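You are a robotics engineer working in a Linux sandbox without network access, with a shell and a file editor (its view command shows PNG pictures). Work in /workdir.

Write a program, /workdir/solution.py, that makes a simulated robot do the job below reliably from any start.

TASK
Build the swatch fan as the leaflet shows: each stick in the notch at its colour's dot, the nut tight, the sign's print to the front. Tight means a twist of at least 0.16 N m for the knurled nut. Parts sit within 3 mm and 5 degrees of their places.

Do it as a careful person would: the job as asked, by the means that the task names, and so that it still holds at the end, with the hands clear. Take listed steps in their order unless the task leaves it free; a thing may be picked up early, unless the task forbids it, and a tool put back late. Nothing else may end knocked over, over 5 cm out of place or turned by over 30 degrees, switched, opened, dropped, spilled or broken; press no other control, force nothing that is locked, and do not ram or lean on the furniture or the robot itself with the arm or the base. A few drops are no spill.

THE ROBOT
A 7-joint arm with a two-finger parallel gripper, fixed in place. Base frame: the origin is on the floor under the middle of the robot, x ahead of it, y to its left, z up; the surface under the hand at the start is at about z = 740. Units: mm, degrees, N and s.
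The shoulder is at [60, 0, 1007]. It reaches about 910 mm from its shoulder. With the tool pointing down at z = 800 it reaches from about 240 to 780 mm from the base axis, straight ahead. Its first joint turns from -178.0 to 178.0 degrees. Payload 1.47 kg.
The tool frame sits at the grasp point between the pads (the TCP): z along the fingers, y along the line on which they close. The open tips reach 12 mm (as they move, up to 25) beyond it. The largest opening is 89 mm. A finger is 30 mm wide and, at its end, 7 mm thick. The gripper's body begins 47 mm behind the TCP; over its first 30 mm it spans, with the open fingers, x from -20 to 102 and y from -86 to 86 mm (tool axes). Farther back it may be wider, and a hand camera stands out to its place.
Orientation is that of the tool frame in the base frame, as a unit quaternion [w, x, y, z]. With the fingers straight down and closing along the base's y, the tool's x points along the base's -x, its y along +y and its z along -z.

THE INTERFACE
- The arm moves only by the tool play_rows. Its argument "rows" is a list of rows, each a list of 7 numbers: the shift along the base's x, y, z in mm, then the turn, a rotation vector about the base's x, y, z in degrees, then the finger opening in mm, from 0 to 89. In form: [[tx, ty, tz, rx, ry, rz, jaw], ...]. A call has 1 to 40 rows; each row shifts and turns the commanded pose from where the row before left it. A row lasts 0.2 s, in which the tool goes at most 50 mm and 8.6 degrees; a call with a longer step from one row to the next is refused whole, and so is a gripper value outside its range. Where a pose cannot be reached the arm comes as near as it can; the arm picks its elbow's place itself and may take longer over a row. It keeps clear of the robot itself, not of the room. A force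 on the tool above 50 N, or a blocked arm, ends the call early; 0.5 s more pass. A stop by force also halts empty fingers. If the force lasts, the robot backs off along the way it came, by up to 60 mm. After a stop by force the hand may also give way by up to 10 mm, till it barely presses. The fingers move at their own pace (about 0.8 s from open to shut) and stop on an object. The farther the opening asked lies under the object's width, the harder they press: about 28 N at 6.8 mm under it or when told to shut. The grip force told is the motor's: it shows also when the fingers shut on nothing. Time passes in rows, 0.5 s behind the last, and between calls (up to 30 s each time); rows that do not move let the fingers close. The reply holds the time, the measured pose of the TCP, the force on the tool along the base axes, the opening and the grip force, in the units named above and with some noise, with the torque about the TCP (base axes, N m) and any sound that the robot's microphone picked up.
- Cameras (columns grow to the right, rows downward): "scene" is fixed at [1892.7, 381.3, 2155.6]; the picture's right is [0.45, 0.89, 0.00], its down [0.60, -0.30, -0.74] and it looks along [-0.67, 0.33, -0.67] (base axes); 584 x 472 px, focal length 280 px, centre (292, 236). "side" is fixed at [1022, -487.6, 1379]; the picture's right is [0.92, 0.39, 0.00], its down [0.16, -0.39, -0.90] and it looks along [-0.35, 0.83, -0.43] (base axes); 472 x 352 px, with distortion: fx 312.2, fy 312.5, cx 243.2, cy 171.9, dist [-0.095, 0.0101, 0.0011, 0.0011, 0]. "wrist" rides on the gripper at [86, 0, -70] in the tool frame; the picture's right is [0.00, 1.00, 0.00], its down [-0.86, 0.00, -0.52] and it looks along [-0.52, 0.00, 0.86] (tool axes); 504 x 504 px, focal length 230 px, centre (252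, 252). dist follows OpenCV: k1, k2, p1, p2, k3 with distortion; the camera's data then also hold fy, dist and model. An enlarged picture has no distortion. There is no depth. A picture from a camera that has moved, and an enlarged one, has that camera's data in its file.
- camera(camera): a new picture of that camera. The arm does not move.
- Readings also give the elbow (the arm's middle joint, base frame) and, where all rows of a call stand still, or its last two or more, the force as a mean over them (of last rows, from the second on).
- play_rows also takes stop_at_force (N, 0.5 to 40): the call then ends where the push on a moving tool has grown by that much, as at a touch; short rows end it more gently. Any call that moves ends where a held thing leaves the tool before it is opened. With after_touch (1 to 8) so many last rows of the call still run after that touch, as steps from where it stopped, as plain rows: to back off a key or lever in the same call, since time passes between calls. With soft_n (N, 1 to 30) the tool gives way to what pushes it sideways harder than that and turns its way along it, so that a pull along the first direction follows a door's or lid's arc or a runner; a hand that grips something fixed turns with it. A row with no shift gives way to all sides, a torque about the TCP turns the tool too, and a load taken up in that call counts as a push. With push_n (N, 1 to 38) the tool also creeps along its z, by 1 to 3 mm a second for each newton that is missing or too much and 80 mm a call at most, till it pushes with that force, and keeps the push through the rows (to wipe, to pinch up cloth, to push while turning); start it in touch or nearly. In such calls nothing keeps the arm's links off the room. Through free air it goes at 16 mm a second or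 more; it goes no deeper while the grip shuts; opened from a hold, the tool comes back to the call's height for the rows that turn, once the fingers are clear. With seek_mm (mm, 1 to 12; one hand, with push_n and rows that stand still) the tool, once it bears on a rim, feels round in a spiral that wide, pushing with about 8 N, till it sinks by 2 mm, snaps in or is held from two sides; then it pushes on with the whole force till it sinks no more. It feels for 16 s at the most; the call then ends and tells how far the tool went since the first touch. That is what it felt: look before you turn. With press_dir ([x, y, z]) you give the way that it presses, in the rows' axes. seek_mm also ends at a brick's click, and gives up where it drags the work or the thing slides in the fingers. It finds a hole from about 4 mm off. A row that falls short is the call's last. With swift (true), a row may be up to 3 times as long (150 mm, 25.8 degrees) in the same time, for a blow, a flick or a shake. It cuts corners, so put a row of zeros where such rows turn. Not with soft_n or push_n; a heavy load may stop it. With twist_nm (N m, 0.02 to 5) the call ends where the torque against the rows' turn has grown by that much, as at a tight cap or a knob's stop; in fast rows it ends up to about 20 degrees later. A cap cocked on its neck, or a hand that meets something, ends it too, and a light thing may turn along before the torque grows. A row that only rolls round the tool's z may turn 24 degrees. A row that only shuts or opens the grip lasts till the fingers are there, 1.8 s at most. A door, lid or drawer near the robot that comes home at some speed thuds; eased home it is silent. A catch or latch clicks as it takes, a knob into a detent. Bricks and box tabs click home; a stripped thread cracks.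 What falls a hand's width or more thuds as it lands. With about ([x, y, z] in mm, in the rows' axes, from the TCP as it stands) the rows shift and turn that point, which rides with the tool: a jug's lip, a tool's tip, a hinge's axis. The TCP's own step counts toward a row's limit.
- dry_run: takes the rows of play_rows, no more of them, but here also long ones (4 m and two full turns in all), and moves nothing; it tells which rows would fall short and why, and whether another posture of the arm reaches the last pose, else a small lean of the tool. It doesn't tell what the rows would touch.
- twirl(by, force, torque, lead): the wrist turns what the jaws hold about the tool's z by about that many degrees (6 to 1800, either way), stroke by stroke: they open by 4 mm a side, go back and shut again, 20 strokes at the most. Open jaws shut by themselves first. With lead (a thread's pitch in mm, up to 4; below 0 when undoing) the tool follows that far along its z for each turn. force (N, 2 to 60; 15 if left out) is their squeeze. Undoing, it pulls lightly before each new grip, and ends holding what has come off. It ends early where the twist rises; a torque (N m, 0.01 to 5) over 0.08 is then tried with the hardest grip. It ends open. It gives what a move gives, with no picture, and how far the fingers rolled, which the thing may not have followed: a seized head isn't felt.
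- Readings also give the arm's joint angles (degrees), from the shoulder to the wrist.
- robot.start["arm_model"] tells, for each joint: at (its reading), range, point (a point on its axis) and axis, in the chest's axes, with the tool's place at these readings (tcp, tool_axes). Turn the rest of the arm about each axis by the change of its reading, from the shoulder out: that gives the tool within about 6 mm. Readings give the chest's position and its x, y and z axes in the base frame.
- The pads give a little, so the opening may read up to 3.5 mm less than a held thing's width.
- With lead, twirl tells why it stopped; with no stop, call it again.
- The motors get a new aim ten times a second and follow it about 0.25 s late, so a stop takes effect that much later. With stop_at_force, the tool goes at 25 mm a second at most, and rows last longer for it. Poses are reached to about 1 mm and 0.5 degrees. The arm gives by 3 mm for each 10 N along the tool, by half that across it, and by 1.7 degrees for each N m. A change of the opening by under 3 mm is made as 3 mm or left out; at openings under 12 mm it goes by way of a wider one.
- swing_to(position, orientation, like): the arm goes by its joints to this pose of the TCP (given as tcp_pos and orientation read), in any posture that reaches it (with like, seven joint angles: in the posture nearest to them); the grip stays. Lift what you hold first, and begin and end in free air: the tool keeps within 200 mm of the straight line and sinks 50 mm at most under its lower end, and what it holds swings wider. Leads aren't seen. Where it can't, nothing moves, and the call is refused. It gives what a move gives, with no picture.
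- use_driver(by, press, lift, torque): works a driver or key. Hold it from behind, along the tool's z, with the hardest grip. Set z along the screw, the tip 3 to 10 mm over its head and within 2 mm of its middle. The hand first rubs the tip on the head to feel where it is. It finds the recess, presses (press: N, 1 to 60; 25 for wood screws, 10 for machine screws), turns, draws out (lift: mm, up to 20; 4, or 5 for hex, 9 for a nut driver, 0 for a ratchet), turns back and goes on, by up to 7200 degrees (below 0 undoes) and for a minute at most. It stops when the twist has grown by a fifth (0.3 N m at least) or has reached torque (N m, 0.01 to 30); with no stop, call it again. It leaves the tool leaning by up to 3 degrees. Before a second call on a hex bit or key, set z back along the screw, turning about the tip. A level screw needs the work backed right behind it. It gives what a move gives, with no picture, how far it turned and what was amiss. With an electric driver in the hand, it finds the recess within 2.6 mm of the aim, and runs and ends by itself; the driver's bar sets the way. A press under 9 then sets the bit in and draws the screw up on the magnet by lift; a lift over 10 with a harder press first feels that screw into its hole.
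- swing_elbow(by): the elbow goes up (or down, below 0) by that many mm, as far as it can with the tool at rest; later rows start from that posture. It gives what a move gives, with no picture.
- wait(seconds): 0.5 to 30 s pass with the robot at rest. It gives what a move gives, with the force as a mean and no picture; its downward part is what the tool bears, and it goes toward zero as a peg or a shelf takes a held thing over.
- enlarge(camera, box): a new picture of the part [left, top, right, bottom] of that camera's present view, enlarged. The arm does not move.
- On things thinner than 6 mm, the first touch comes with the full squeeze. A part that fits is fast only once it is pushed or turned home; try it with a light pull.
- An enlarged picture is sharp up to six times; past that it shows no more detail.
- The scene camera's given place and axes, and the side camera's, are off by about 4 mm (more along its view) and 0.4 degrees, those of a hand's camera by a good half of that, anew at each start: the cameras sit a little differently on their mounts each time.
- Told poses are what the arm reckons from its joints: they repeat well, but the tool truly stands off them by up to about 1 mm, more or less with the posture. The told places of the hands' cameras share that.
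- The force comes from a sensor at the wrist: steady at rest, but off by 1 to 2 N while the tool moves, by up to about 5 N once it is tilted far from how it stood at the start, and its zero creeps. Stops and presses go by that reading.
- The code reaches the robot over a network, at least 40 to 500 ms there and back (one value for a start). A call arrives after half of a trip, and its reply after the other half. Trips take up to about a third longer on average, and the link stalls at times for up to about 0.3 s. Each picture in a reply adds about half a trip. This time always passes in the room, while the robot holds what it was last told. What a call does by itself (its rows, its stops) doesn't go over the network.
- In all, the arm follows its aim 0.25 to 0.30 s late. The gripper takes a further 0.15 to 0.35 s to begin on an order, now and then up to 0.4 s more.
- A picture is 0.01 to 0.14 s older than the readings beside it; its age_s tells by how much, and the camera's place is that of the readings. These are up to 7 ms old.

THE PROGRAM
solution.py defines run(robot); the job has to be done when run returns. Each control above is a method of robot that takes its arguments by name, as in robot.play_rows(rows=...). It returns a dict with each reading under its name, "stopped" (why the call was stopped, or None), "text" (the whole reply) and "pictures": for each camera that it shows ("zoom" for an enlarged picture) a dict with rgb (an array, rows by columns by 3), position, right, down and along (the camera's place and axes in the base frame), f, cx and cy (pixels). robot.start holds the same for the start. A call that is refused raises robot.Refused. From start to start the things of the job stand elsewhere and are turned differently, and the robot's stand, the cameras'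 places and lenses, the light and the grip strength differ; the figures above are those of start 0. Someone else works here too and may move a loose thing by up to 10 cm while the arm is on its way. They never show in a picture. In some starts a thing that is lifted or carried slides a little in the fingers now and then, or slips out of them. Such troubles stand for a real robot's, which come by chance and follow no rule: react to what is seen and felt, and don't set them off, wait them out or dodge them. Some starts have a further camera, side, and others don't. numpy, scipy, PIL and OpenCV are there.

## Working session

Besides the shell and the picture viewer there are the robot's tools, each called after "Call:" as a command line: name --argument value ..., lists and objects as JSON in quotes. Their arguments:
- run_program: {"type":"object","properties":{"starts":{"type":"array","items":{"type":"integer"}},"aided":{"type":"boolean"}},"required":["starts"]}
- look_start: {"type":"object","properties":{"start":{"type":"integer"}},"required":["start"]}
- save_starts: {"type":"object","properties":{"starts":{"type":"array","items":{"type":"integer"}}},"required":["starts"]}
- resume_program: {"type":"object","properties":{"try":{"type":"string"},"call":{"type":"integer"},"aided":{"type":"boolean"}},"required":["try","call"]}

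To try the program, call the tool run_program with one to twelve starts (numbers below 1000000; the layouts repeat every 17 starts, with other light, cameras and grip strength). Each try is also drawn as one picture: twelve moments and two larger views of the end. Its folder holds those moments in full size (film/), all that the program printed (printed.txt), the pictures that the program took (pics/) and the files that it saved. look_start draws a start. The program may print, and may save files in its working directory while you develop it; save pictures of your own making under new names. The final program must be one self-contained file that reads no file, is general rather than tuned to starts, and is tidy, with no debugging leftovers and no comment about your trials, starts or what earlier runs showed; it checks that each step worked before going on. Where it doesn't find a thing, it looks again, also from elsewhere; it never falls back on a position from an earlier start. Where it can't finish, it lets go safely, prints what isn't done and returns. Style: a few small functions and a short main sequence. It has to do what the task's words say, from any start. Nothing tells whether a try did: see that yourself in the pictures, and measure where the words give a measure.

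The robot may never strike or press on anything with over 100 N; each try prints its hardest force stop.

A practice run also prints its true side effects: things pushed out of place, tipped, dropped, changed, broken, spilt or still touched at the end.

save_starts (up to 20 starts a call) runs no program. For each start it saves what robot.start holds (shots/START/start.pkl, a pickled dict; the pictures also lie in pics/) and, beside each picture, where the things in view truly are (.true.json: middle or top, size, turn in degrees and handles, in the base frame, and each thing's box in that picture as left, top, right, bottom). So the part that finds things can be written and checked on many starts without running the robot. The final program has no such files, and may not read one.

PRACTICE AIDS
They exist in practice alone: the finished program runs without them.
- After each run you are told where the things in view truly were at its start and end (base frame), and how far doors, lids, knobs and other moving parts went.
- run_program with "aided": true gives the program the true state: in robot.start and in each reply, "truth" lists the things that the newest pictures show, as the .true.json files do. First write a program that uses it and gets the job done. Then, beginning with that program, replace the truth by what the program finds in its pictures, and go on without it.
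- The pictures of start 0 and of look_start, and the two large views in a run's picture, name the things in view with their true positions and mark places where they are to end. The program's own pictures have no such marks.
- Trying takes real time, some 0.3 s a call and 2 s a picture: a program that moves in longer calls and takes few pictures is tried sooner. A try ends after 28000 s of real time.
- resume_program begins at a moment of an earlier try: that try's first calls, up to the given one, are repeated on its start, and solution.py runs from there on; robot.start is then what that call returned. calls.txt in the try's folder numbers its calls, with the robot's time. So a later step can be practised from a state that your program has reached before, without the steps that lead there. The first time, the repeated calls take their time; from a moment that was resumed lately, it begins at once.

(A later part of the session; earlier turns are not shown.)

```bash
cd /workdir && cat src/a_head.py src/b_arm.py src/c_shapes.py
```

```text
"""Builds the swatch fan as its leaflet shows: collar, twelve sticks, cover disc, washer, nut, sign.

Things are found by laying models of their edges over the hand camera's pictures. Lengths are in mm,
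angles in degrees, and poses are 4 x 4 matrices in the robot's base frame.
"""
from collections import defaultdict, namedtuple
from functools import lru_cache
from itertools import product

import cv2
import numpy as np
from scipy.ndimage import maximum_filter
from scipy.optimize import least_squares
from scipy.spatial.distance import cdist
from scipy.spatial.transform import Rotation

TABLE = 740.0                       # height of the table, till the camera has measured it
TIP = 25.2                          # the nearly shut fingertips reach this far beyond the TCP
PLATE = 14.0                        # the stand's plate above the table; the next heights count from the plate
POST, SEAT, SLOT_RIM = 80.0, 12.0, 10.0
SLOT_Y = -59.9
COLOURS = "white beige yellow orange red pink purple blue teal green brown black".split()
TWIST = 0.25                        # N m on the nut; 0.16 counts as tight


class Trouble(Exception):
    """A step did not work; the message says how."""


# ------------------------------------------------------------------ poses

def frame(position=(0, 0, 0), turn=(0, 0, 0)):
    """The pose at a position, turned by a rotation vector."""
    pose = np.eye(4)
    pose[:3, :3] = cv2.Rodrigues(np.radians(np.array(turn, float)))[0]
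    pose[:3, 3] = position
    return pose


def level(position, yaw=0.0):
    return frame(position, (0, 0, yaw))


def shifted(pose, x=0.0, y=0.0, z=0.0):
    return frame((x, y, z)) @ pose


def carry(pose, points):
    return np.asarray(points, float) @ pose[:3, :3].T + pose[:3, 3]


def turn_between(start, end):
    return Rotation.from_matrix(end[:3, :3] @ start[:3, :3].T).as_rotvec(degrees=True)


def bearing(vector):
    return np.degrees(np.arctan2(vector[1], vector[0]))


def apart(one, other):
    """The level distance between two points."""
    return np.linalg.norm(one[:2] - other[:2])


def slant(pose):
    """How far the pose's z axis is from the vertical, up or down."""
    return np.degrees(np.arccos(min(1.0, abs(pose[2, 2]))))


def askew(pose):
    return slant(pose) > 7


def hand_at(position, yaw, lean=0.0):
    """The tool pointing down, its camera looking along yaw; a lean raises the camera's side."""
    return level(position, yaw) @ frame(turn=(0, 180 + lean, 0))


# ------------------------------------------------------------------ arm

class Arm:
    """Moves the tool: by rows close to things, by the joints from place to place."""

    def __init__(self, robot):
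        self.robot, self.reading, self.jaw = robot, robot.start, 89.0
        model = robot.start["arm_model"]
        chest = frame(robot.start["chest position"])
        chest[:3, :3] = np.array(robot.start["chest axes"]).T
        self.zero, self.limits = np.array(model["at"]), np.array(model["range"])
        self.pivots, self.axes = carry(chest, model["point"]), np.array(model["axis"]) @ chest[:3, :3].T
        self.home = chest @ frame(model["tcp"])
        self.home[:3, :3] = Rotation.from_matrix(chest[:3, :3] @ np.array(model["tool_axes"]).T).as_matrix()
        self.shoulder = self.pivots[0]

    @property
    def pose(self):
        pose = frame(self.reading["tcp_pos"])
        pose[:3, :3] = Rotation.from_quat(np.roll(self.reading["orientation"], -1)).as_matrix()
        return pose

    @property
    def joints(self):
        return np.array(self.reading["joint angles"])

    def outward(self, pose):
        return bearing(pose[:3, 3] - self.shoulder)

    def forward(self, joints):
        pose = self.home
        for pivot, axis, angle in zip(self.pivots[::-1], self.axes[::-1], (joints - self.zero)[::-1]):
            step = frame(turn=axis * angle)
            step[:3, 3] = pivot - step[:3, :3] @ pivot
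            pose = step @ pose
        return pose

    def solve(self, goal, seed, pull, margin=8, yaw_weight=1.0):
        """Joints for a pose, each drawn toward the seed by its pull, and what is left of the error."""
        def error(joints):
            pose = self.forward(joints)
            turn = turn_between(goal, pose) if yaw_weight else 57 * (pose[:3, 2] - goal[:3, 2])
            return np.r_[pose[:3, 3] - goal[:3, 3], 4 * turn, np.multiply(pull, joints - seed)]
        low, high = self.limits[:, 0] + margin, self.limits[:, 1] - margin
        low[3] = max(low[3], 38)
        fit = least_squares(error, np.clip(seed, low + 1, high - 1), bounds=(low, high), xtol=1e-5, max_nfev=60)
        return fit.x, np.linalg.norm(fit.fun[:6])

    def posture(self, goal):
        """Joints for a pose with the elbow as high as the last joint's range allows, or None."""
        outward = self.outward(goal)
        roll = (outward - bearing(goal[:3, 1]) + 90) % 360 - 180
        options = []
        for swivel in (0,) if abs(roll) < 150 else (0, 40, -40, 80, -80):
            last = np.clip(roll, -155, 155) if swivel == 0 else 155 * np.sign(swivel)
            seed = np.array([outward + swivel, 20, -swivel, 110, 0, 50, last])
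            joints, miss = self.solve(goal, seed, (0, 0, 0.002, 0, 0.01, 0, 0), margin=(5, 5, 8, 5, 8, 5, 16))
            if miss < 0.5:
                options.append((abs(joints[4]) + 0.1 * abs(joints - self.joints).sum(), joints))
        return min(options, key=lambda option: option[0])[1] if options else None

    def waypoints(self, start, end, depth=4):
        """Postures between which the joints can run evenly with the tool near the straight line."""
        first, last = self.forward(start), self.forward(end)
        for share in (0.5, 0.25, 0.75):
            pose, wanted = self.forward(start + share * (end - start)), first + share * (last - first)
            off = pose[:3, 3] - wanted[:3, 3]
            if depth and (np.linalg.norm(off) > 40 or off[2] < -5 or np.linalg.norm(pose[:3, 2] - wanted[:3, 2]) > 0.1):
                middle = self.solve((first + last) / 2, (start + end) / 2, 0.02, margin=2, yaw_weight=0)[0]
                return self.waypoints(start, middle, depth - 1) + self.waypoints(middle, end, depth - 1)
        return [end]

    def swing(self, goal):
        """Goes to a pose through free air; high above the table the arm may pick its own way."""
        end = self.posture(goal)
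        if end is None:
            raise Trouble("it is out of reach")
        high = min(goal[2, 3], self.pose[2, 3]) > TABLE + 240
        for joints in [end] if high else self.waypoints(self.joints, end):
            pose = goal if joints is end else self.forward(joints)
            try:
                self.reading = self.robot.swing_to(
                    position=pose[:3, 3].tolist(), like=joints.tolist(),
                    orientation=np.roll(Rotation.from_matrix(pose[:3, :3]).as_quat(), 1).tolist())
            except self.robot.Refused:
                self.move(pose)
            if self.reading["stopped"]:
                raise Trouble(self.reading["stopped"])
        if np.linalg.norm(self.pose[:3, 3] - goal[:3, 3]) > 5 or np.linalg.norm(turn_between(self.pose, goal)) > 3:
            raise Trouble("the arm did not get there")

    def move(self, goal, jaw=None, pace=30.0, touch=None):
        """Goes straight to a pose at pace mm a row; False if a touch of that many newtons ends the way."""
        self.jaw = self.jaw if jaw is None else float(jaw)
        shift, turn = goal[:3, 3] - self.pose[:3, 3], turn_between(self.pose, goal)
        count = int(np.clip(np.ceil(max(np.linalg.norm(shift) / pace, np.linalg.norm(turn) / 8)), 1, 40))
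        rows = [[*(shift / count).tolist(), *(turn / count).tolist(), self.jaw]] * count
        self.reading = self.robot.play_rows(rows=rows, **({"stop_at_force": touch} if touch else {}))
        return not self.reading["stopped"]

    def ease_to(self, goal, tries=2):
        """Goes gently down to a pose, again where a touch ends the way, and tells by how much it stays above."""
        for _ in range(tries):
            if self.move(goal, pace=1.6, touch=3) or self.pose[2, 3] < goal[2, 3] + 1.2:
                break
        return self.pose[2, 3] - goal[2, 3]

    def feel(self, pose, span):
        """Goes down to a light touch within span mm of a pose, and tells how far above the pose that is."""
        self.move(shifted(pose, z=span), pace=5, touch=3)
        for _ in range(3):
            if not self.move(shifted(pose, z=-span), pace=0.6, touch=2.5) and self.reading["force"][2] > 0.3:
                break
        return self.pose[2, 3] - pose[2, 3] + 0.4

    def rise(self, z, **options):
        if z > self.pose[2, 3] + 1:
            self.move(shifted(self.pose, z=z - self.pose[2, 3]), **options)

    def grip(self, jaw):
        """Opens or shuts the fingers, and tells how far apart they end."""
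        self.jaw = float(jaw)
        self.reading = self.robot.play_rows(rows=[[0, 0, 0, 0, 0, 0, self.jaw]] * 2)
        return self.reading["grip_width"]
# ------------------------------------------------------------------ shapes
# A shape is a table of points on a thing's edges, in the thing's own frame. A row holds the point, the
# edge's direction, the normals of the two faces that meet there, and the point's weight. A point with
# twice the same normal lies on a round flank, and counts only where the sight grazes that.

def arc(radius, centre=(0, 0), start=0, end=360, count=40):
    """Points of an outline, anticlockwise, with its direction; two radii give an ellipse."""
    angles = np.radians(start + (end - start) * (np.arange(count) + 0.5) / count)
    return np.c_[np.c_[np.cos(angles), np.sin(angles)] * radius + centre, np.c_[-np.sin(angles), np.cos(angles)] * radius]


def line(start, end, count):
    way = np.subtract(end, start)
    return np.c_[start + np.outer((np.arange(count) + 0.5) / count, way), np.tile(way, (count, 1))]


def oblong(length, width, y=0.0, corner=0.4):
    x, half = length / 2, width / 2
    return np.vstack([line((corner - x, y - half), (x - corner, y - half), 24), line((x, y - half + corner), (x, y + half - corner), 5),
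                      line((x - corner, y + half), (corner - x, y + half), 24), line((-x, y + half - corner), (-x, y - half + corner), 5)])


def rim(outline, z=0.0, weight=1.0, lower=False, hole=False):
    """The upper or lower edge of an upright wall along an outline."""
    way = outline[:, 2:] / np.linalg.norm(outline[:, 2:], axis=1, keepdims=True)
    zero, outward = np.zeros(len(way)), way[:, ::-1] * ((-1, 1) if hole else (1, -1))
    return np.c_[outline[:, :2], zero + z, way, zero, outward, zero, zero, zero, zero + (-1 if lower else 1), zero + weight / len(way)]


def wall(outline, height, weight=1.0, hole=False):
    return np.vstack([rim(outline, 0, weight, hole=hole), rim(outline, -height, weight / 2, True, hole)])


def ring_shape(radius, bore, height):
    flanks = np.vstack([rim(arc(radius, count=56), -height * share, height / 8) for share in (0.2, 0.4, 0.6, 0.8)])
    flanks[:, 3:6], flanks[:, 9:12] = (0, 0, 1), flanks[:, 6:9]
    return np.vstack([wall(arc(radius, count=56), height), wall(arc(bore, count=32), height, hole=True), flanks])


def stick_shape(length):
    """A stick from its eye up to that length; x runs from the hole toward the tip."""
    sides = np.vstack([line((9, -5), (min(length, 98), -5), 24), line((min(length, 98), 5), (9, 5), 24)])
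    parts = [wall(arc(9, start=38, end=322, count=48), 4), wall(arc(3.5, count=32), 4, hole=True), wall(sides, 4, length / 70)]
    tip = np.vstack([line((109, -8.6), (122, -8.6), 8), arc((13, 8.3), (124.5, 0), -90, 90, 24), line((122, 8.6), (109, 8.6), 8)])
    return np.vstack(parts + [rim(tip, -1)] * (length > 100))


def sign_shape():
    heights = np.linspace(-2, -22, 8)
    corners = [[45 * x, 2 * y, z, 0, 0, 1, x, 0, 0, 0, y, 0, 0.025] for x in (-1, 1) for y in (-1, 1) for z in heights]
    ends = np.vstack([line((45, -1.5), (45, 1.5), 5), line((-45, 1.5), (-45, -1.5), 5)])
    return np.vstack([wall(oblong(90, 4), 34), wall(ends, 34, 0.4), corners])


def notch_angle(number):
    return 170 - number * 160 / 11


def dot_place(number):
    return carry(level((0, 0, 0), notch_angle(number)), (69, 0, 0))


def stand_shape():
    """The plate with its dots and the sign's slot; the post is the origin, and y runs to the fan's middle."""
    dots = [rim(arc(radius, dot_place(number)[:2], count=14), weight=0.15) for number in range(12) for radius in (6.45, 7.2)]
    border = [line((-111.2, -5), (-111.2, -60), 12), line((-100, -73.3), (100, -73.3), 36), line((111.2, -60), (111.2, -5), 12)]
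    return np.vstack(dots + [rim(np.vstack(border), weight=0.6), rim(oblong(91.5, 5.3, SLOT_Y), SLOT_RIM, hole=True)])


def visible(shape, pose, eye):
    """The rows of a shape that face a camera at eye, without a bore's far end where its wall hides that."""
    sight = carry(np.linalg.inv(pose), eye) - shape[:, :3]
    sight /= np.linalg.norm(sight, axis=1, keepdims=True)
    by_wall, by_face = (sight * shape[:, 6:9]).sum(1), (sight * shape[:, 9:12]).sum(1)
    radius = np.linalg.norm(shape[:, :2], axis=1)
    bore = np.isclose((shape[:, :2] * shape[:, 6:8]).sum(1), -radius) & (by_face < 0)
    way_out = shape[:, :2] + sight[:, :2] * np.ptp(shape[:, 2]) / np.maximum(abs(sight[:, 2:]), 1e-6)
    facing = np.where(by_wall == by_face, abs(by_wall) < 0.05, np.maximum(by_wall, by_face) > 0.08)
    return shape[facing & ~(bore & (np.linalg.norm(way_out, axis=1) > radius - 0.2))]
```

```bash
cd /workdir && cat src/d_view.py src/e_kinds.py
```

```text
# ------------------------------------------------------------------ pictures

class View:
    """An undistorted picture, the part of it that is clear of the gripper, and the camera's place."""

    def __init__(self, rgb, focal, centre, told, mount, clear):
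        self.rgb, self.focal, self.centre, self.told, self.mount, self.clear = rgb, focal, centre, told, mount, clear

    @property
    def pose(self):
        """The camera's place, set right by the error of its mount."""
        return self.told @ frame(self.mount[:3], self.mount[3:]) if self.mount.any() else self.told

    def pixels(self, points, pose=None):
        pose = self.pose if pose is None else pose
        local = (points - pose[:3, 3]) @ pose[:3, :3]
        return local[..., :2] / np.maximum(local[..., 2:], 1) * self.focal + self.centre

    def on_plane(self, pixels, z):
        pose, flat = self.pose, (np.asarray(pixels, float) - self.centre) / self.focal
        rays = flat @ pose[:3, :2].T + pose[:3, 2]
        return pose[:3, 3] + rays * (z - pose[2, 3]) / np.minimum(rays[..., 2:], -0.05)

    def scale(self, point):
        """Pixels to the mm at a point."""
        return self.focal / max((point - self.pose[:3, 3]) @ self.pose[:3, 2], 1)

    def from_above(self, z, step):
        """The picture as a camera at the same place would see it straight down, at step mm a pixel on the plane z."""
        eye, (rows, columns) = self.pose[:3, 3], self.clear.shape
        corners = self.on_plane([(0, 0), (columns, 0), (0, rows), (columns, rows)], z)
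        (left, near), (right, far) = np.clip([corners.min(0), corners.max(0)], eye - 450, eye + 450)[:, :2]
        x, y = np.meshgrid(np.arange(left, right + step, step), np.arange(far, near - step, -step))
        pixels = self.pixels(np.dstack([x, y, np.full_like(x, z)]))
        smooth = cv2.GaussianBlur(np.float32(self.rgb), (0, 0), max(0.3, 0.4 * step * self.scale(corners.mean(0))))
        clear = cv2.erode(sample(self.clear, pixels), np.ones((5, 5)))
        clear[0, 0] = 1
        return View(sample(smooth, pixels, cv2.BORDER_REPLICATE), (eye[2] - z) / step, np.array([eye[0] - left, far - eye[1]]) / step,
                    frame(eye, (180, 0, 0)), np.zeros(6), clear)

    def outline(self, rows, poses):
        """Where the rows of a shape fall in the picture, and the unit normals of the edges there."""
        points = rows[:, :3] @ np.swapaxes(poses[..., :3, :3], -1, -2) + poses[..., None, :3, 3]
        pixels = self.pixels(points)
        way = self.pixels(points + 0.1 * rows[:, 3:6] @ np.swapaxes(poses[..., :3, :3], -1, -2)) - pixels
        return pixels, way[..., ::-1] * (1, -1) / (np.linalg.norm(way, axis=-1, keepdims=True) + 1e-9)

    def colour(self, points, percent=50):
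        return np.percentile(sample(self.rgb, self.pixels(points)[None])[0], percent, axis=0)

    def busy(self, points):
        """The share of some points that lie on edges."""
        return np.linalg.norm(sample(edges_in(self).lines, self.pixels(points)[None]), axis=2).mean()

    def shows(self, points):
        return sample(self.clear, self.pixels(np.reshape(points, (1, -1, 3)))).all()


Edges = namedtuple("Edges", "power lines grain")        # lines: the power scaled to at most 1; grain: that of the noise


@lru_cache(maxsize=8)
def edges_in(view):
    """The slopes of a picture at doubled angles, which makes light-dark the same as dark-light."""
    smooth = cv2.GaussianBlur(np.float32(view.rgb), (0, 0), 0.9)
    square = ((cv2.Sobel(smooth, cv2.CV_32F, 1, 0) + 1j * cv2.Sobel(smooth, cv2.CV_32F, 0, 1)) ** 2).sum(2)
    power, grain = np.float32(np.dstack([square.real, square.imag])), 8 * np.median(abs(square[view.clear > 0])) + 60
    return Edges(power, power * np.float32(view.clear / (abs(square) + grain))[..., None], grain)


def sample(image, pixels, border=cv2.BORDER_CONSTANT):
    return cv2.remap(image, np.clip(pixels, -99, 9999).astype(np.float32), None, cv2.INTER_LINEAR, borderMode=border)


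def doubled(normals):
    return np.stack([normals[..., 0] ** 2 - normals[..., 1] ** 2, 2 * normals[..., 0] * normals[..., 1]], -1)


def hand_boxes(jaw):
    """The room that the gripper takes, as lowest and highest corners in the tool frame."""
    half = jaw / 2
    finger = [((-12, half, 10), (12, half + 8, TIP)), ((-16, half, -5), (16, half + 14, 10)),
              ((-18, half, -15), (18, half + 22, -5)), ((-20, half, -47), (20, half + 44, -15))]
    mirrored = [((low[0], -high[1], low[2]), (high[0], -low[1], high[2])) for low, high in finger]
    return np.array(finger + mirrored + [((-25, -86, -200), (110, 86, -47))], float)


def view_of(picture, hand, jaw, mount):
    """A view of the hand camera in which the gripper is masked out."""
    told = frame(picture["position"])
    told[:3, :3] = Rotation.from_matrix(np.array([picture["right"], picture["down"], picture["along"]]).T).as_matrix()
    focal, centre = picture["f"], np.array([picture["cx"], picture["cy"]]) - 0.5
    clear = np.zeros(picture["rgb"].shape[:2], np.uint8)
    clear[2:int(np.clip(centre[1] + 0.64 * focal, 3, len(clear) - 2)), 2:-2] = 1
    for box in hand_boxes(jaw)[:-1]:
        corners = carry(np.linalg.inv(told @ frame(mount[:3], mount[3:])) @ hand, list(product(*(box + [[-1], [1]]).T)))
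        cv2.fillConvexPoly(clear, cv2.convexHull((corners[:, :2] / corners[:, 2:] * focal + centre).astype(np.int32)), 0)
    clear[0, 0] = 1
    return View(np.ascontiguousarray(picture["rgb"], np.uint8), focal, centre, told, mount, clear)


# ------------------------------------------------------------------ matching

def matches(above, shape, rests, count):
    """The places at which a shape, lying in one of the rest poses, agrees best with a view from above."""
    best, which = np.zeros(above.clear.shape, np.float32), np.zeros(above.clear.shape, int)
    anchors = [carry(rest, np.average(shape[:, :3], 0, shape[:, 12])) for rest in rests]
    border, block = 60, 110 if np.ptp(shape[:, 2]) else 999       # a tall shape looks different from block to block
    lines = cv2.copyMakeBorder(edges_in(above).lines, *[border] * 4, cv2.BORDER_CONSTANT)
    for top, left in product(range(0, best.shape[0], block), range(0, best.shape[1], block)):
        area = np.s_[top:top + block, left:left + block]
        rows, columns = best[area].shape
        middle = np.array([left + columns // 2, top + rows // 2])
        for index, (rest, anchor) in enumerate(zip(rests, anchors) if above.clear[area].sum() > 20 else ()):
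            pose = shifted(rest, *(above.on_plane(middle, anchor[2]) - anchor))
            sight = above.told[:3, 3] - pose[:3, 3]
            if sight @ pose[:3, 2] < 0.25 * np.linalg.norm(sight):
                continue
            edges = visible(shape, pose, above.told[:3, 3])
            pixels, normals = above.outline(edges, pose)
            offsets = np.clip(np.rint(pixels - middle), -border, border).astype(int)
            (x, y), (width, height) = offsets.min(0), np.ptp(offsets, axis=0) + 1
            stamp = np.zeros((height, width, 2), np.float32)
            np.add.at(stamp, (offsets[:, 1] - y, offsets[:, 0] - x), doubled(normals) * edges[:, 12:] / edges[:, 12].sum())
            window = lines[top + border + y:, left + border + x:][:rows + height - 1, :columns + width - 1]
            score = cv2.matchTemplate(np.ascontiguousarray(window), stamp, cv2.TM_CCORR)
            which[area][score > best[area]] = index
            best[area] = np.maximum(best[area], score)
    peaks = sorted(np.argwhere((best == maximum_filter(best, 11)) & (best > 0.3)), key=lambda peak: -best[tuple(peak)])
    found = [(above.on_plane(peak[::-1], anchors[which[tuple(peak)]][2]), which[tuple(peak)]) for peak in peaks[:count]]
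    return [(place, shifted(rests[index], *(place - anchors[index]))) for place, index in found]


def best_turn(above, shape, pose, pivot, spins, pitches=(0,)):
    """The pose spun about its z and pitched about its y so that the shape agrees best with a view, and how well."""
    axes = shifted(pose, *(pivot - pose[:3, 3]))
    turns = np.array([frame(turn=(0, 0, spin)) for spin in spins])[:, None] @ [frame(turn=(0, pitch, 0)) for pitch in pitches]
    poses, edges = axes @ turns.reshape(-1, 4, 4) @ np.linalg.inv(axes) @ pose, shape[shape[:, 11] > 0]
    pixels, normals = above.outline(edges, poses)
    scores = (sample(edges_in(above).lines, pixels) * doubled(normals)).sum(2) @ edges[:, 12] / edges[:, 12].sum()
    return poses[scores.argmax()], scores.max()


def trace(view, shape, pose, reach):
    """For each edge point in sight: its row, the picture's likeliest edge near it, the normal and the edge's strength."""
    edges = visible(shape, pose, view.pose[:3, 3])
    pixels, normals = view.outline(edges, pose)
    seen = sample(view.clear, pixels[None])[0] > 0
    seen[0] = True
    edges, pixels, normals = edges[seen], pixels[seen], normals[seen]
    span = max(reach * view.scale(pose[:3, 3]), 1.5)
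    steps = np.arange(-np.ceil(span) - 1, np.ceil(span) + 1.1, 0.5)
    power = (sample(edges_in(view).power, pixels[:, None] + steps[:, None] * normals[:, None]) * doubled(normals)[:, None]).sum(2).clip(0)
    crest = (power[:, 2:-2] > power[:, 1:-3]) & (power[:, 2:-2] >= power[:, 3:-1])
    strength = crest * power[:, 2:-2] / (power[:, 2:-2] + edges_in(view).grain)
    each, pick = np.arange(len(edges)), (strength * np.exp(-(steps[2:-2] / span) ** 2)).argmax(1)
    before, peak, after = (np.sqrt(power[each, pick + shift]) for shift in (0, 2, 4))
    offsets = steps[pick + 2] + np.clip((after - before) / np.maximum(4 * peak - 2 * before - 2 * after, 1e-6), -0.5, 0.5)
    return edges, pixels + offsets[:, None] * normals, normals, strength[each, pick]


def fit(views, shape, pose, slack, reach=2.0, mount_slack=(0,) * 6):
    """Lays a shape over its edges in some views, and gives its pose and the share of its edges that are there.

    slack tells how far each shift and turn in the thing's frame may be off; mount_slack does so for the camera's mount.
    """
    slack, mount = np.r_[slack, mount_slack].astype(float), views[0].mount.copy()
    free = np.flatnonzero(slack)

    def unpack(shares):
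        change = np.zeros(12)
        change[free] = shares * slack[free]
        return pose @ frame(change[:3], change[3:6]), mount + change[6:]

    def misses(shares):
        thing, camera = unpack(shares)
        return np.concatenate([((view.pixels(carry(thing, edges[:, :3]), view.told @ frame(camera[:3], camera[3:])) - spots) * normals).sum(1)
                               for view, (edges, spots, normals, _) in zip(views, traces)])

    shares = np.zeros(len(free))
    for span in np.geomspace(reach, 0.25, 5):
        traces = [trace(view, shape, unpack(shares)[0], span) for view in views]
        scales = np.concatenate([np.full(len(found[0]), view.scale(pose[:3, 3])) for view, found in zip(views, traces)])
        weights, strengths = np.concatenate([found[0][:, 12] for found in traces]), np.concatenate([found[3] for found in traces])
        miss = misses(shares)
        slopes = np.array([misses(shares + 1e-3 * unit) - miss for unit in np.eye(len(free))]).T * 1e3
        step = np.zeros(len(free))
        for _ in range(5):
            trust = 10 * weights * strengths ** 2 / (0.3 + 0.04 * scales) ** 2 / (1 + ((miss + slopes @ step) / (0.3 + span * scales / 3)) ** 2) ** 2
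            step = -np.linalg.solve(slopes.T * trust @ slopes + np.eye(len(free)), slopes.T * trust @ miss + shares)
        shares += step
        views[0].mount[:] = unpack(shares)[1]
    there = strengths * (abs(misses(shares)) < 0.8 + 0.12 * scales)
    expected = sum(visible(shape, pose, view.pose[:3, 3])[:, 12].sum() for view in views)
    return unpack(shares)[0], weights @ there / max(weights.sum(), 0.7 * expected)


# ------------------------------------------------------------------ things
# shape: all its edges; mark: those that are looked for first; top: the likely height of its origin above the
# table; size: how far it reaches from its middle; width and height: what the fingers take; bite: how far
# below its top their tips go.

class Kind(namedtuple("Kind", "name shape mark top middle size width height bite")):
    def __eq__(self, other):
        return self is other


def ring_kind(name, radius, bore, height, top, bite, boss=0):
    shape = ring_shape(radius, bore, height - boss)
    return Kind(name, shape, shape, top, (0, 0, -height / 2), radius + 4, 2 * radius, height, bite)


COLLAR = ring_kind("collar", 11, 3.5, 12, top=16, bite=6)
DISC = ring_kind("cover disc", 18, 3.5, 5, top=21, bite=6)
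WASHER = ring_kind("washer", 9, 3.4, 1.8, top=21, bite=6)
NUT = ring_kind("nut", 12.9, 3.2, 14, top=21, bite=10, boss=4)
RINGS, ROLLERS = (COLLAR, DISC, WASHER, NUT), (COLLAR, NUT)
STICK = Kind("stick", stick_shape(136), rim(np.vstack([arc(9), arc(3.5)])), 20.8, (63, 0, 0), 78, 10, 4, 5.5)
SIGN = Kind("sign", sign_shape(), sign_shape()[sign_shape()[:, 2] == 0], 42, (0, 0, -15), 55, 4, 34, 15)
STAND = Kind("stand", stand_shape(), rim(arc(7, dot_place(5)[:2])), PLATE, (0, 0, 0), 125, 0, 0, 0)


def slack_of(kind, strewn):
    """How far a first guess at a thing's pose may be off: its shifts and turns."""
    tilt = 10 if strewn and kind is not SIGN else 1
    return 4, 4, 2 if kind is SIGN else 4 if strewn else 10, tilt, tilt, 0 if kind in RINGS else 4


def guesses(view, kind, z, strewn):
    """Poses in which a thing with its top near the height z may be what a view shows."""
    above = view.from_above(z, 1.0)
    rests = [level((0, 0, z), yaw) for yaw in (np.arange(0, 180, 2.5) if kind is SIGN else (0,))]
    if strewn and kind in ROLLERS:
        rests += [level((0, 0, z), yaw) @ frame(turn=(0, tilt, 0)) for tilt in (25, 45, 67, 90) for yaw in range(0, 360, 20)]
    for place, pose in matches(above, kind.mark, rests, 25 if kind in (STICK, STAND) else 12):
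        score = 1
        if kind not in RINGS:
            pose, score = best_turn(above, kind.shape, pose, place, np.arange(-2, 2.1, 0.5) if kind is SIGN else np.arange(360))
        if strewn and kind is STICK and score > 0.2:
            pose, score = best_turn(above, kind.shape, pose, place, np.arange(-15, 16), np.arange(-32, 33, 4))
        if score > 0.3:
            yield pose


def find(view, kind, table, strewn=False):
    """What in a view may be a thing of that kind, as shares of edges and poses; a strewn one may lie askew and at any height."""
    tops = (kind.top,) if not strewn else (13, 42, 70) if kind in ROLLERS else (5, 22, 40, 57, 72)
    slack = slack_of(kind, strewn)
    found = [fit([view], kind.shape, guess, slack) for top in tops for guess in guesses(view, kind, table + top, strewn)]
    if kind is STAND and found:             # one dot passes for the next, and the height is only roughly known
        best = max(found, key=lambda result: result[1])[0]
        sight = view.pose[:3, 3] - best[:3, 3]
        starts = [shifted(best, *(sight * (table + PLATE + rise - best[2, 3]) / sight[2])) for rise in range(-12, 13, 3)]
        found += [fit([view], kind.shape, start @ level((0, 0, 0), notch_angle(0) - notch_angle(dots)), slack)
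                  for start in starts for dots in range(-2, 3)]
    if kind in RINGS:
        found = [(pose, share * grey_with_bore(view, kind, pose) if askew(pose) and kind in ROLLERS
                  else share - 0.5 * view.busy(circle_on(pose, kind.width / 4 + 1.7))) for pose, share in found]
    return [(share, pose) for pose, share in found]


def circle_on(pose, radius):
    return carry(pose, np.c_[arc(radius)[:, :2], np.zeros(40)])


def grey_with_bore(view, kind, pose):
    face, bore = view.colour(circle_on(pose, kind.width / 4 + 1.7)), view.colour(circle_on(pose, 1.2))
    return np.ptp(face) < 0.25 * face.mean() and bore.mean() < 0.7 * face.mean()


def tint(view, pose, spots, white):
    """The colour at some spots of a thing, glare left out, as logarithms of its share of the white at others."""
    return np.log((view.colour(carry(pose, spots), 30) + 10) / (view.colour(carry(pose, white)) + 10))


def dot_tint(views, stand, number):
    dot = dot_place(number)
    spots, white = dot + list(product((-3, 0, 3), (-3, 0, 3), (0,))), np.outer((0.8, 0.82, 0.84), dot)
    seen = [tint(view, stand, spots, white) for view in views if view.shows(carry(stand, spots))]
    if not seen:
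        raise Trouble("a dot of the stand is hidden")
    return np.median(seen, axis=0)


def notch_for(view, stick, tints):
    """The number of the dot that has a stick's colour, or None where that is not to be seen."""
    paint = list(product(range(62, 98, 3), (-1.5, 1.5), (0,))) + list(product(range(108, 131, 3), (-3, 0, 3), (2,)))
    white = list(product(range(6, 22, 2), (-2, 2), (0,)))
    if not view.shows(carry(stick, paint + white)):
        return None
    gaps = tints - tint(view, stick, paint, white)
    return int(np.linalg.norm(gaps - 0.7 * gaps.mean(1, keepdims=True), axis=1).argmin())
```

```bash
cd /workdir && cat src/f_bench.py src/g_stand.py
```

```text
# ------------------------------------------------------------------ looking

Sighting = namedtuple("Sighting", "share pose view notch")


class Bench:
    """The arm, its camera, and what that has seen on the table."""

    def __init__(self, robot):
        self.robot, self.arm = robot, Arm(robot)
        self.mount, self.table, self.stand, self.tints = np.zeros(6), TABLE, None, None
        self.lens = robot.start["pictures"]["wrist"]
        self.camera = np.linalg.inv(self.arm.pose) @ view_of(self.lens, self.arm.pose, 89, self.mount).told
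        self.views, self.read, self.sightings, self.sweeps = [], defaultdict(int), defaultdict(list), 0
        self.misses, self.emptied = defaultdict(list), []       # places, each with the number of views taken till then
        self.held, self.last_place, self.shunned, self.free_places, self.fanned = None, None, [], [], 0

    @property
    def travel(self):
        """The TCP's height at which the fingers, and what they hold, pass over the post."""
        return self.table + PLATE + POST + TIP + 16

    def picture(self, middle, side):
        """An enlarged square of the hand camera's view."""
        whole = np.array(self.lens["rgb"].shape[1::-1])
        side = np.clip(side, whole.min() / 6, whole.min())
        corner = np.clip(middle - side / 2, 0, whole - side)
        reply = self.robot.enlarge(camera="wrist", box=[int(edge) for edge in (*corner, *(corner.astype(int) + int(side)))])
        return view_of(reply["pictures"]["zoom"], self.arm.pose, max(self.arm.reading["grip_width"], 0), self.mount)

    def look(self, place, size):
        """A picture of what lies within size mm of a place."""
        local = carry(np.linalg.inv(self.arm.pose @ self.camera), circle_on(frame(place), size))
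        pixels = local[:, :2] / np.maximum(local[:, 2:], 1) * self.lens["f"] + (self.lens["cx"], self.lens["cy"])
        pixels = np.clip(pixels, 0, self.lens["rgb"].shape[1::-1])
        return self.picture((pixels.min(0) + pixels.max(0)) / 2, np.ptp(pixels, axis=0).max())

    def rise_to_look(self, height):
        self.arm.rise(self.table + height)
        if not self.held:
            self.arm.grip(0)

    def sweep(self):
        """Takes pictures of all the table within reach, from other places each time."""
        self.rise_to_look(300)
        side, leans = 0.6 * self.lens["rgb"].shape[1], (-3, 31)
        for heading in ((-40, 0, 40, 80), (100, 60, 20, -20, -60), (-50, -10, 30, 70))[self.sweeps % 3]:
            place = carry(level(self.arm.shoulder, heading), (430 - 40 * (self.sweeps % 3), 0, 0))
            for lean in leans:
                self.arm.swing(hand_at((*place[:2], self.table + 300), heading + 180, lean))
                self.views += [self.picture(np.array([column, 0]), side) for column in (0, 2 * side)]
            leans = leans[::-1]
        self.sweeps += 1

    def look_over(self, place, sides=(0,)):
        """Takes pictures of the surroundings of a place from high up: from above it, or aslant from its sides."""
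        self.rise_to_look(175)
        heading = bearing(place - self.arm.shoulder)
        for side in sides:
            reach = np.clip(apart(place, self.arm.shoulder) - 80 - 100 * abs(side), 220, 560)
            spot = carry(level(self.arm.shoulder, heading), (reach, 140 * side, 0))
            self.arm.swing(hand_at((*spot[:2], self.table + 250), heading + 180, 10 + 21 * abs(side)))
            self.views.append(self.look((*place[:2], self.table + 15), 190))

    def spot(self, view, kind, strewn=False):
        """The things of a kind that lie loose in a view, best first."""
        found = [Sighting(share, pose, view, notch_for(view, pose, self.tints) if kind is STICK else None)
                 for share, pose in find(view, kind, self.table, strewn) if share > 0.3 and self.lies_loose(view, kind, pose)]
        return sorted(found, key=lambda sighting: -sighting.share)

    def lies_loose(self, view, kind, pose):
        """Whether a thing at that pose lies on the table or the stand, and is not one that is already built in."""
        if kind is STAND:
            return True
        post, local = self.stand[:3, 3], np.linalg.inv(self.stand) @ pose
        threaded = apart(view.on_plane(view.pixels(pose[:3, 3]), post[2] + SEAT + 4 * self.fanned), post) < 8
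        notched = any(abs(bearing(local[:3, 0]) - notch_angle(number)) < 5 for number in range(self.fanned))
        highest = 85 if apart(carry(pose, kind.middle), post) < 150 else 32
        return (-8 < pose[2, 3] - self.table - kind.height < highest and np.linalg.norm(pose[:2, 3]) > 240
                and not (threaded and (notched or kind is not STICK)))

    def worth(self, kind, sighting):
        """A sighting's share: less where closer looks found nothing or a stick's eye may be meant, none if it is out of date."""
        missed, emptied = ([count for place, count in notes if apart(place, sighting.pose[:3, 3]) < 15]
                           for notes in (self.misses[kind.name, sighting.notch], self.emptied))
        if max(missed + emptied, default=0) > self.views.index(sighting.view):
            return 0
        eye = kind in RINGS and any(stick.share > 0.6 and apart(stick.pose[:3, 3], sighting.pose[:3, 3]) < 15
                                    for stick in self.sighted(STICK))
        return sighting.share - 0.15 * len(missed) - 0.25 * eye - 0.03 * askew(sighting.pose)

    def sighted(self, kind, strewn=False):
        """The sightings of a kind in all the views so far."""
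        for view in self.views[self.read[kind.name, strewn]:]:
            self.sightings[kind.name] += self.spot(view, kind, strewn)
        self.read[kind.name, strewn] = len(self.views)
        return self.sightings[kind.name]

    def likeliest(self, kind, notch=None):
        """The best sighting of a thing in the views so far, or None."""
        for strewn in (False,) if kind in (STAND, SIGN) else (False, True):
            options = [(self.worth(kind, sighting), sighting) for sighting in self.sighted(kind, strewn) if sighting.notch == notch]
            worth, best = max(options, key=lambda option: option[0], default=(0, None))
            if worth > (0.7 if kind in ROLLERS else 0.58):
                break
        return best if worth > 0.45 else None

    def note_miss(self, kind, sighting):
        self.misses[kind.name, sighting.notch].append((sighting.pose[:3, 3], len(self.views)))


# ------------------------------------------------------------------ the stand

def over_post(bench, stand, roll, height):
    return hand_at((*stand[:2, 3], bench.travel + height), bench.arm.outward(stand) + 180 + roll)


def upright(pose):
    return level(pose[:3, 3], bearing(pose[:3, 0]))


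def find_stand(bench):
    """Finds the stand in the overviews, and makes sure of it from close above."""
    for _ in range(6):
        sighting = bench.likeliest(STAND)
        if sighting is None:
            bench.sweep()
            continue
        bench.arm.swing(over_post(bench, sighting.pose, 0, 70))
        found = bench.spot(bench.look(sighting.pose[:3, 3], 150), STAND)
        log('stand', sighting.share, np.array([f.share for f in found[:3]]))  #DEV
        if found and found[0].share > 0.55 - 0.015 * bench.fanned:
            return upright(found[0].pose)
        bench.note_miss(STAND, sighting)
        bench.look_over(sighting.pose[:3, 3])
    raise Trouble("the stand is not to be found")


def feel_post(bench):
    """How much higher the post's top is than it seems, from a light touch with one fingertip."""
    arm = bench.arm
    error = arm.feel(hand_at(carry(bench.stand, (0, 0, POST + TIP)), bearing(arm.pose[:3, 1]) - 90) @ frame((0, 4.5, 0)), 9)
    arm.rise(bench.travel)
    if abs(error) > 7.5:
        raise Trouble("the fingers do not feel its post")
    return error


def measure_stand(bench):
    """Looks at the stand from four sides and feels for its post, which also sets the camera's mount right."""
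    bench.mount[:] = 0
    bench.stand, views, poses = find_stand(bench), [], []
    bench.last_place = bench.stand[:3, 3]
    for roll, height in ((-135, 50), (-45, 15), (45, 50), (135, 15)):
        bench.arm.swing(over_post(bench, bench.stand, roll, height))
        views.append(bench.look(bench.stand[:3, 3], 105))
        found = bench.spot(views[-1], STAND)
        if not found or found[0].share < 0.45 or apart(found[0].pose[:3, 3], bench.stand[:3, 3]) > 20:
            bench.emptied.append((bench.stand[:3, 3], len(bench.views)))
            raise Trouble("it is no longer where it was seen")
        poses.append(found[0].pose)
    middle = np.mean([pose[:3, 3] for pose in poses], axis=0)
    bench.mount[:3] += np.mean([(middle - pose[:3, 3]) @ view.told[:3, :3] for view, pose in zip(views, poses)], axis=0)
    mount_slack = (3, 3, 3, 0.3, 0.3, 0.3)
    bench.stand, share = fit(views, STAND.shape, level(middle, bearing(poses[-1][:3, 0])), (3, 3, 2, 0, 0, 1), 2.0, mount_slack)
    log('calib', share, bench.stand[:3, 3], bearing(bench.stand[:3, 0]), bench.mount)  #DEV
    if share < 0.5:
        raise Trouble("the views of it do not agree")
    error = feel_post(bench)
    bench.mount[:3] += error * views[0].told[2, :3]
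    bench.stand, share = fit(views, STAND.shape, shifted(bench.stand, z=error), (1, 1, 0, 0, 0, 1), 1.0, mount_slack)
    bench.table = bench.stand[2, 3] - PLATE
    bench.tints = np.array([dot_tint(views, bench.stand, number) for number in range(12)])
    log('calib', share, bench.stand[:3, 3], bearing(bench.stand[:3, 0]), bench.mount, [(fit([v], STAND.shape, bench.stand, (2, 2, 1, 0, 0, 1), 1.0)[0] - bench.stand)[:3, 3].round(2).tolist() for v in views])  #DEV


def check_stand(bench, middle):
    """Measures the stand again from where the hand is, so that the arm's own errors drop out; False if it had moved."""
    pose, share = fit([bench.look(carry(bench.stand, middle), 95)], STAND.shape, bench.stand, (1.5, 1.5, 0, 0, 0, 1), 1.5)
    log('  stand', round(share, 2), pose[:3, 3] - bench.stand[:3, 3], round(bearing(pose[:3, 0]) - bearing(bench.stand[:3, 0]), 2))  #DEV
    if share > 0.45 - 0.017 * bench.fanned:
        bench.stand = pose
        return True
    bench.emptied.append((bench.stand[:3, 3], len(bench.views)))
    bench.look_over(bench.stand[:3, 3])
    found = find_stand(bench)
    bench.stand = shifted(found, z=bench.stand[2, 3] - found[2, 3])
    return False


def obstacles(bench):
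    """Points on the stand: its post, plate, slot and notches, and the sticks that it holds."""
    points = [(0, 0, z) for z in range(10, int(POST) + 1, 10)] + [(x, y, -3) for x in (-110, -55, 0, 55, 110) for y in (-72, 0)]
    points += [(x, SLOT_Y + y, SLOT_RIM - 3) for x in range(-50, 51, 10) for y in (-7, 7)]
    for number in range(12):
        seat = level((0, 0, SEAT + 4 * number), notch_angle(number))
        points += list(carry(seat, list(product((81, 95), (-8, 8), (6,)))))
        if number < bench.fanned:
            points += list(carry(seat, list(product(range(-8, 137, 12), (-5, 5), (0,)))))
    return carry(bench.stand, points)


def blocked(points, hand, jaw):
    """How many of some points the gripper would come near."""
    local, boxes = carry(np.linalg.inv(hand), points)[:, None], hand_boxes(jaw)
    return int(((local > boxes[:, 0] - 2) & (local < boxes[:, 1] + 2)).all(2).any(1).sum())
```

```bash
cd /workdir && cat src/h_take.py
```

```text
# ------------------------------------------------------------------ taking things

Held = namedtuple("Held", "kind grip source plain")     # grip: its pose in the tool frame; plain: fit to be mounted
FLIP = frame((0, 0, -4), (180, 0, 0))                   # turns a stick over where it lies
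ON_TIP = frame((136, 0, -2), (0, 70, 0)) @ frame((-136, 0, 2))     # stands it on its tip, about to fall back face up


def opening(kind):
    return kind.width + 12


def hover(bench, hand, extra=0.0):
    """The pose back along the fingers from which the hand may travel."""
    return hand @ frame((0, 0, (bench.travel + extra - hand[2, 3]) / hand[2, 2]))


def grasps(kind, pose):
    """The ways to take a thing: the hand's pose, its lean, what speaks against it, and whether the thing can be mounted so."""
    def hand(along, turn, lean):
        tips = hand_at((along, 0, 3 * np.sin(np.radians(lean)) - kind.bite), turn, lean)
        return (face if askew(face) else upright(face)) @ tips @ frame((0, 0, -TIP))

    tipped, flipped = kind in RINGS and slant(pose) > 25, kind is STICK and pose[2, 2] < 0
    face = pose @ FLIP if flipped else pose
    if tipped:
        face = level(carry(pose, kind.middle) + (0, 0, kind.bite - 4), bearing(-pose[:3, 2]))
    if flipped and not askew(pose):
        yield hand(76, 180, 55), 55, 0, False           # held so, it can be turned end over end
    turns = range(0, 360, 15) if kind in RINGS and not tipped else (0,) if tipped and slant(pose) < 80 else (0, 180)
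    for (rank, along), turn, lean in product(enumerate((52, 40, 64, 76, 28, 88) if kind is STICK else (0,)), turns, (0, 12, 24, 34)):
        plain = kind is SIGN or not (lean or tipped or flipped or (kind is STICK and (turn or rank > 1)))
        yield hand(along, turn, lean), lean, lean / 8 + rank / 3 + (not plain), plain


def grasp_for(bench, kind, sighting):
    """The best pose of the hand that takes a thing, and whether it can be mounted from there."""
    arm, pose, stand, options = bench.arm, sighting.pose, obstacles(bench), []
    above, far = sighting.view.from_above(carry(pose, kind.middle)[2], 1.0), apart(pose[:3, 3], arm.shoulder) > 520
    sides = np.arange(2, 17, 2) + kind.width / 2
    fingertips, corners = list(product(range(-14, 15, 2), np.r_[sides, -sides], (TIP,))), ((0, 15, TIP), (0, -15, TIP), (100, 0, -47))
    for hand, lean, cost, plain in grasps(kind, pose):
        roll, hits = (bearing(hand[:3, 1]) - 90 - arm.outward(pose)) % 360 - 180, blocked(stand, hand, opening(kind))
        cost += abs(roll) / 900 + 0.5 * far * (not lean) * max(0, np.cos(np.radians(roll))) + 3 * (hits > 0) + hits / 10
        cost += sum((cdist(carry(hand, corners), carry(other, corners)) < 11).sum() for other in bench.shunned)
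        if kind in RINGS or (kind is STICK and not on_rails(bench, pose)):
            cost += 3 * above.busy(carry(hand, fingertips))
        options.append((cost, hand, plain))
    for _, hand, plain in sorted(options, key=lambda option: option[0]):
        if all(arm.posture(goal) is not None for goal in (hand, hover(bench, hand))):
            return hand, plain
    return None, False


def quarter_turn(arm):
    """Rolls the hand by a quarter turn, toward the middle of the wrist's range."""
    arm.swing(arm.pose @ frame(turn=(0, 0, -90 if arm.joints[6] > 0 else 90)))


def ink(view, pose, spots):
    """The share of some spots of a thing that are printed dark."""
    points = carry(pose, list(spots))
    return np.mean(sample(view.rgb, view.pixels(points)[None])[0].sum(1) < 0.62 * view.colour(points, 80).sum())


def labelled(view, stick):
    return ink(view, stick, product(np.arange(22, 59, 0.5), np.arange(-3, 3.1, 0.5), (0,))) > 0.02


def print_forward(view, sign):
    """The sign's pose so turned that its print looks along -y, from a view of one of its faces."""
    side = np.sign(carry(np.linalg.inv(sign), view.pose[:3, 3])[1])
    printed = ink(view, sign, product(range(-36, 37), (2 * side,), range(-20, -5))) > 0.06
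    return upright(sign if printed == (side < 0) else sign @ level((0, 0, 0), 180))


def on_rails(bench, stick):
    return -2 < stick[2, 3] - bench.table - STICK.top < 5 and slant(stick) < 2 and apart(stick[:3, 3], bench.stand[:3, 3]) > 115


def beyond_doubt(bench, kind, sighting):
    """Whether one view tells enough: the thing is plain to see, lies as it was laid out, and has given no trouble."""
    return (kind is not SIGN and bench.last_place is None and sighting.share > (0.78 if kind in ROLLERS else 0.7)
            and (kind is not STICK or (on_rails(bench, sighting.pose) and labelled(sighting.view, sighting.pose))))


def sight(bench, kind, notch, middle):
    """A close look for a thing; where that leaves a doubt, it is also looked at from a second side."""
    views = [bench.look(middle, kind.size + 16)]
    found = [close for close in bench.spot(views[0], kind) if close.notch == notch]
    if not (found and beyond_doubt(bench, kind, found[0])):
        quarter_turn(bench.arm)
        views.append(bench.look(middle, kind.size + 16))
        seen = [close for view in views for strewn in {False, kind is not SIGN} for close in bench.spot(view, kind, strewn)]
        fits = [fit(views, kind.shape, close.pose, slack_of(kind, True), reach) for close in seen if close.notch == notch for reach in (2, 5)]
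        found = [Sighting(share, pose, views[0], notch) for pose, share in sorted(fits, key=lambda result: -result[1])]
    elif kind is STICK:
        eye = views[0].on_plane(views[0].pixels(found[0].pose[:3, 3]), bench.table + STICK.top)
        found = [found[0]._replace(pose=level(eye, bearing(found[0].pose[:3, 0])))]
    log('sight', kind.name, notch, middle, [(round(f.share, 2), f.pose[:3, 3], round(bearing(f.pose[:3, 0]), 1), round(slant(f.pose))) for f in found[:2]])  #DEV
    if not found or found[0].share < 0.55:
        bench.views += views
        return None
    pose = found[0].pose
    if kind is STICK and not any(labelled(view, pose) for view in views):
        pose = pose @ FLIP
    return found[0]._replace(pose=print_forward(views[1], pose) if kind is SIGN else pose)


def locate(bench, kind, notch):
    """Goes above a thing and sights it from close by; where it is not, it looks around and then all over."""
    last_sweep = bench.sweeps + 2
    for _ in range(9):
        sighting = bench.likeliest(kind, notch)
        if sighting is None:
            if bench.sweeps == last_sweep:
                break
            bench.sweep()
            continue
        middle, (hand, _) = carry(sighting.pose, kind.middle), grasp_for(bench, kind, sighting)
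        log('guess', round(sighting.share, 2), sighting.pose[:3, 3], round(slant(sighting.pose)), hand is not None)  #DEV
        if hand is None:
            bench.note_miss(kind, sighting)
            continue
        close = None
        try:
            bench.arm.swing(hover(bench, hand))
            bench.arm.grip(opening(kind))
            close = sight(bench, kind, notch, middle)
        finally:
            if not close:
                bench.note_miss(kind, sighting)
        if close:
            return close
        bench.look_over(middle)
    raise Trouble("it is not to be found within reach")


def holding(bench, kind):
    return max(kind.width - 4, 0.7) < bench.arm.reading["grip_width"] < kind.width + 1.5


def reach_down(bench, kind, hand):
    """Lowers the open fingers round a thing; False if a touch leaves them too high for a grip."""
    arm = bench.arm
    if np.linalg.norm(turn_between(arm.pose, hand)) > 12:
        arm.swing(hover(bench, hand))
    arm.move(hand @ frame((0, 0, -kind.bite - 14)), pace=5, touch=5)
    return arm.ease_to(hand) < kind.bite - min(kind.height / 3, 3)


def take(bench, kind, notch):
    """Finds a thing, grips it and lifts it."""
    arm, sighting = bench.arm, locate(bench, kind, notch)
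    pose, (hand, plain) = sighting.pose, grasp_for(bench, kind, sighting)
    bench.last_place = pose[:3, 3]
    bench.emptied.append((pose[:3, 3], len(bench.views)))
    if hand is None:
        raise Trouble("it lies out of reach")
    if not reach_down(bench, kind, hand):
        bench.shunned.append(hand)
        raise Trouble("something is in the fingers' way")
    arm.grip(max(kind.width - 8, 0))
    if not holding(bench, kind):
        arm.grip(opening(kind))
        raise Trouble("the fingers missed it")
    if kind in RINGS and plain:
        pose = shifted(hand, *(pose - hand)[:3, 3]) @ frame(turn=(0, 180, 0))
    grip = np.linalg.inv(arm.pose) @ pose
    grip[1, 3] = 0
    bench.held = Held(kind, grip, sighting._replace(pose=pose), plain)
    if kind is STICK and plain and on_rails(bench, pose):
        bench.free_places.append(pose)
    if arm.move(shifted(arm.pose, z=16), pace=4):
        arm.move(hover(bench, arm.pose, max(kind.height - kind.bite, 0) + 40 * (askew(pose) or not plain)))
    if not holding(bench, kind):
        raise Trouble("it slipped from the fingers")


def release(bench, margin=7):
    """Opens the fingers a little, and draws them up."""
    arm, (kind, grip, _, _) = bench.arm, bench.held
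    arm.grip(kind.width + margin)
    bench.last_place, bench.held = carry(arm.pose @ grip, kind.middle), None
    arm.move(shifted(arm.pose, z=12), pace=4)
    arm.rise(bench.travel)


def resting_hands(bench):
    """Poses of the hand that would set down what it holds, the best first; a thing with the wrong side up is tipped over."""
    arm, (kind, grip, source, _) = bench.arm, bench.held
    if kind is SIGN:
        return [source.pose @ np.linalg.inv(grip)]
    if kind is STICK:
        plate = [bench.stand @ level((102 * side, -28, 4), 90 + 90 * side) for side in (-1, 1)]
        places = [place for place in sorted(bench.free_places, key=lambda place: apart(place[:3, 3], source.pose[:3, 3])) + plate
                  if arm.posture(hand_at(carry(place, (60, 0, 20)), bearing(place[:3, 0]))) is not None]
        if source.pose[2, 2] < 0:
            places = [place @ ON_TIP for place in plate] + [place @ FLIP for place in places]
        hands = [hand for place in places if (hand := place @ np.linalg.inv(grip))[2, 2] < -0.5]
    else:
        lean, hands = np.clip((np.degrees(np.arctan2(grip[0, 2], -grip[2, 2])) + 60) % 180 - 60, 0, 55), []
        for turn, x in product((0, 45, -45, 90, -90), (-76, 76)):
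            spot = carry(bench.stand, (x, -36, kind.height / 2 - 2))
            hand = hand_at((0, 0, 0), bearing(spot - arm.shoulder) + 180 + turn, lean)
            hands.append(shifted(hand, *(spot - carry(hand @ grip, kind.middle))))
    return sorted(hands, key=lambda hand: blocked(obstacles(bench), shifted(hand, z=6), opening(kind)))


def set_aside(bench):
    """Puts what the hand holds where it can be taken plainly, and notes that as the place to look for it first."""
    arm, (kind, grip, source, _) = bench.arm, bench.held
    for hand in resting_hands(bench):
        above = shifted(hand, z=bench.travel + 60 - hand[2, 3])
        if arm.posture(hand) is not None and arm.posture(above) is not None:
            arm.swing(above)
            if arm.move(shifted(hand, z=16), pace=5, touch=5):
                arm.ease_to(hand, 1)
            release(bench, 12)
            bench.look_over(bench.last_place)
            if kind is not STICK or not askew(hand @ grip):
                bench.sightings[kind.name].append(Sighting(1.3, upright(hand @ grip), bench.views[-1], source.notch))
            return
    raise Trouble("there is no place to set it down")


def fetch(bench, kind, notch=None):
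    """Takes a thing so that it can be mounted."""
    for _ in range(4):
        if not bench.held:
            take(bench, kind, notch)
        if bench.held.plain:
            return
        set_aside(bench)
    raise Trouble("it does not come to lie handily")


def measure_held(bench):
    """Sees how the thing sits in the fingers now."""
    arm, (kind, grip, _, _) = bench.arm, bench.held
    if not holding(bench, kind):
        raise Trouble("it slipped from the fingers")
    expected, shape = arm.pose @ grip, stick_shape(34) if kind is STICK else kind.shape
    if kind is SIGN:                # seen end on, it does not show how deep it sits
        view = bench.look(carry(expected, (30 * np.sign(grip[0, 0]), 0, -8)), 32)
        slack, others = (1.5, 0.7, 0, 0.3, 0.3, 0.3), ((0, 0), (0.8, 0), (-0.8, 0))
    else:
        view = bench.look(carry(expected, (6 if kind is STICK else 0, 0, 0)), kind.width / 2 + 18)
        slack, others = (2, 1, 2, 0, 2, 0.7 if kind is STICK else 0), ((0, 0), (0, -4))
    fits = [fit([view], shape, expected @ frame((x, y, z)), slack, 1.5) for x in (0, -2, 2, -4, 4, -6, 6) for y, z in others]
    pose, _ = max(fits, key=lambda result: result[1] - 0.005 * np.linalg.norm(result[0] - expected))
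    pose, share = fit([view], shape, pose, slack, 1.0)
    change = np.linalg.inv(expected) @ pose  #DEV
    log('  held', round(share, 2), change[:3, 3], turn_between(np.eye(4), change))  #DEV
    if share < 0.35:
        raise Trouble("it cannot be made out in the fingers")
    bench.held = bench.held._replace(grip=np.linalg.inv(arm.pose) @ pose)
```

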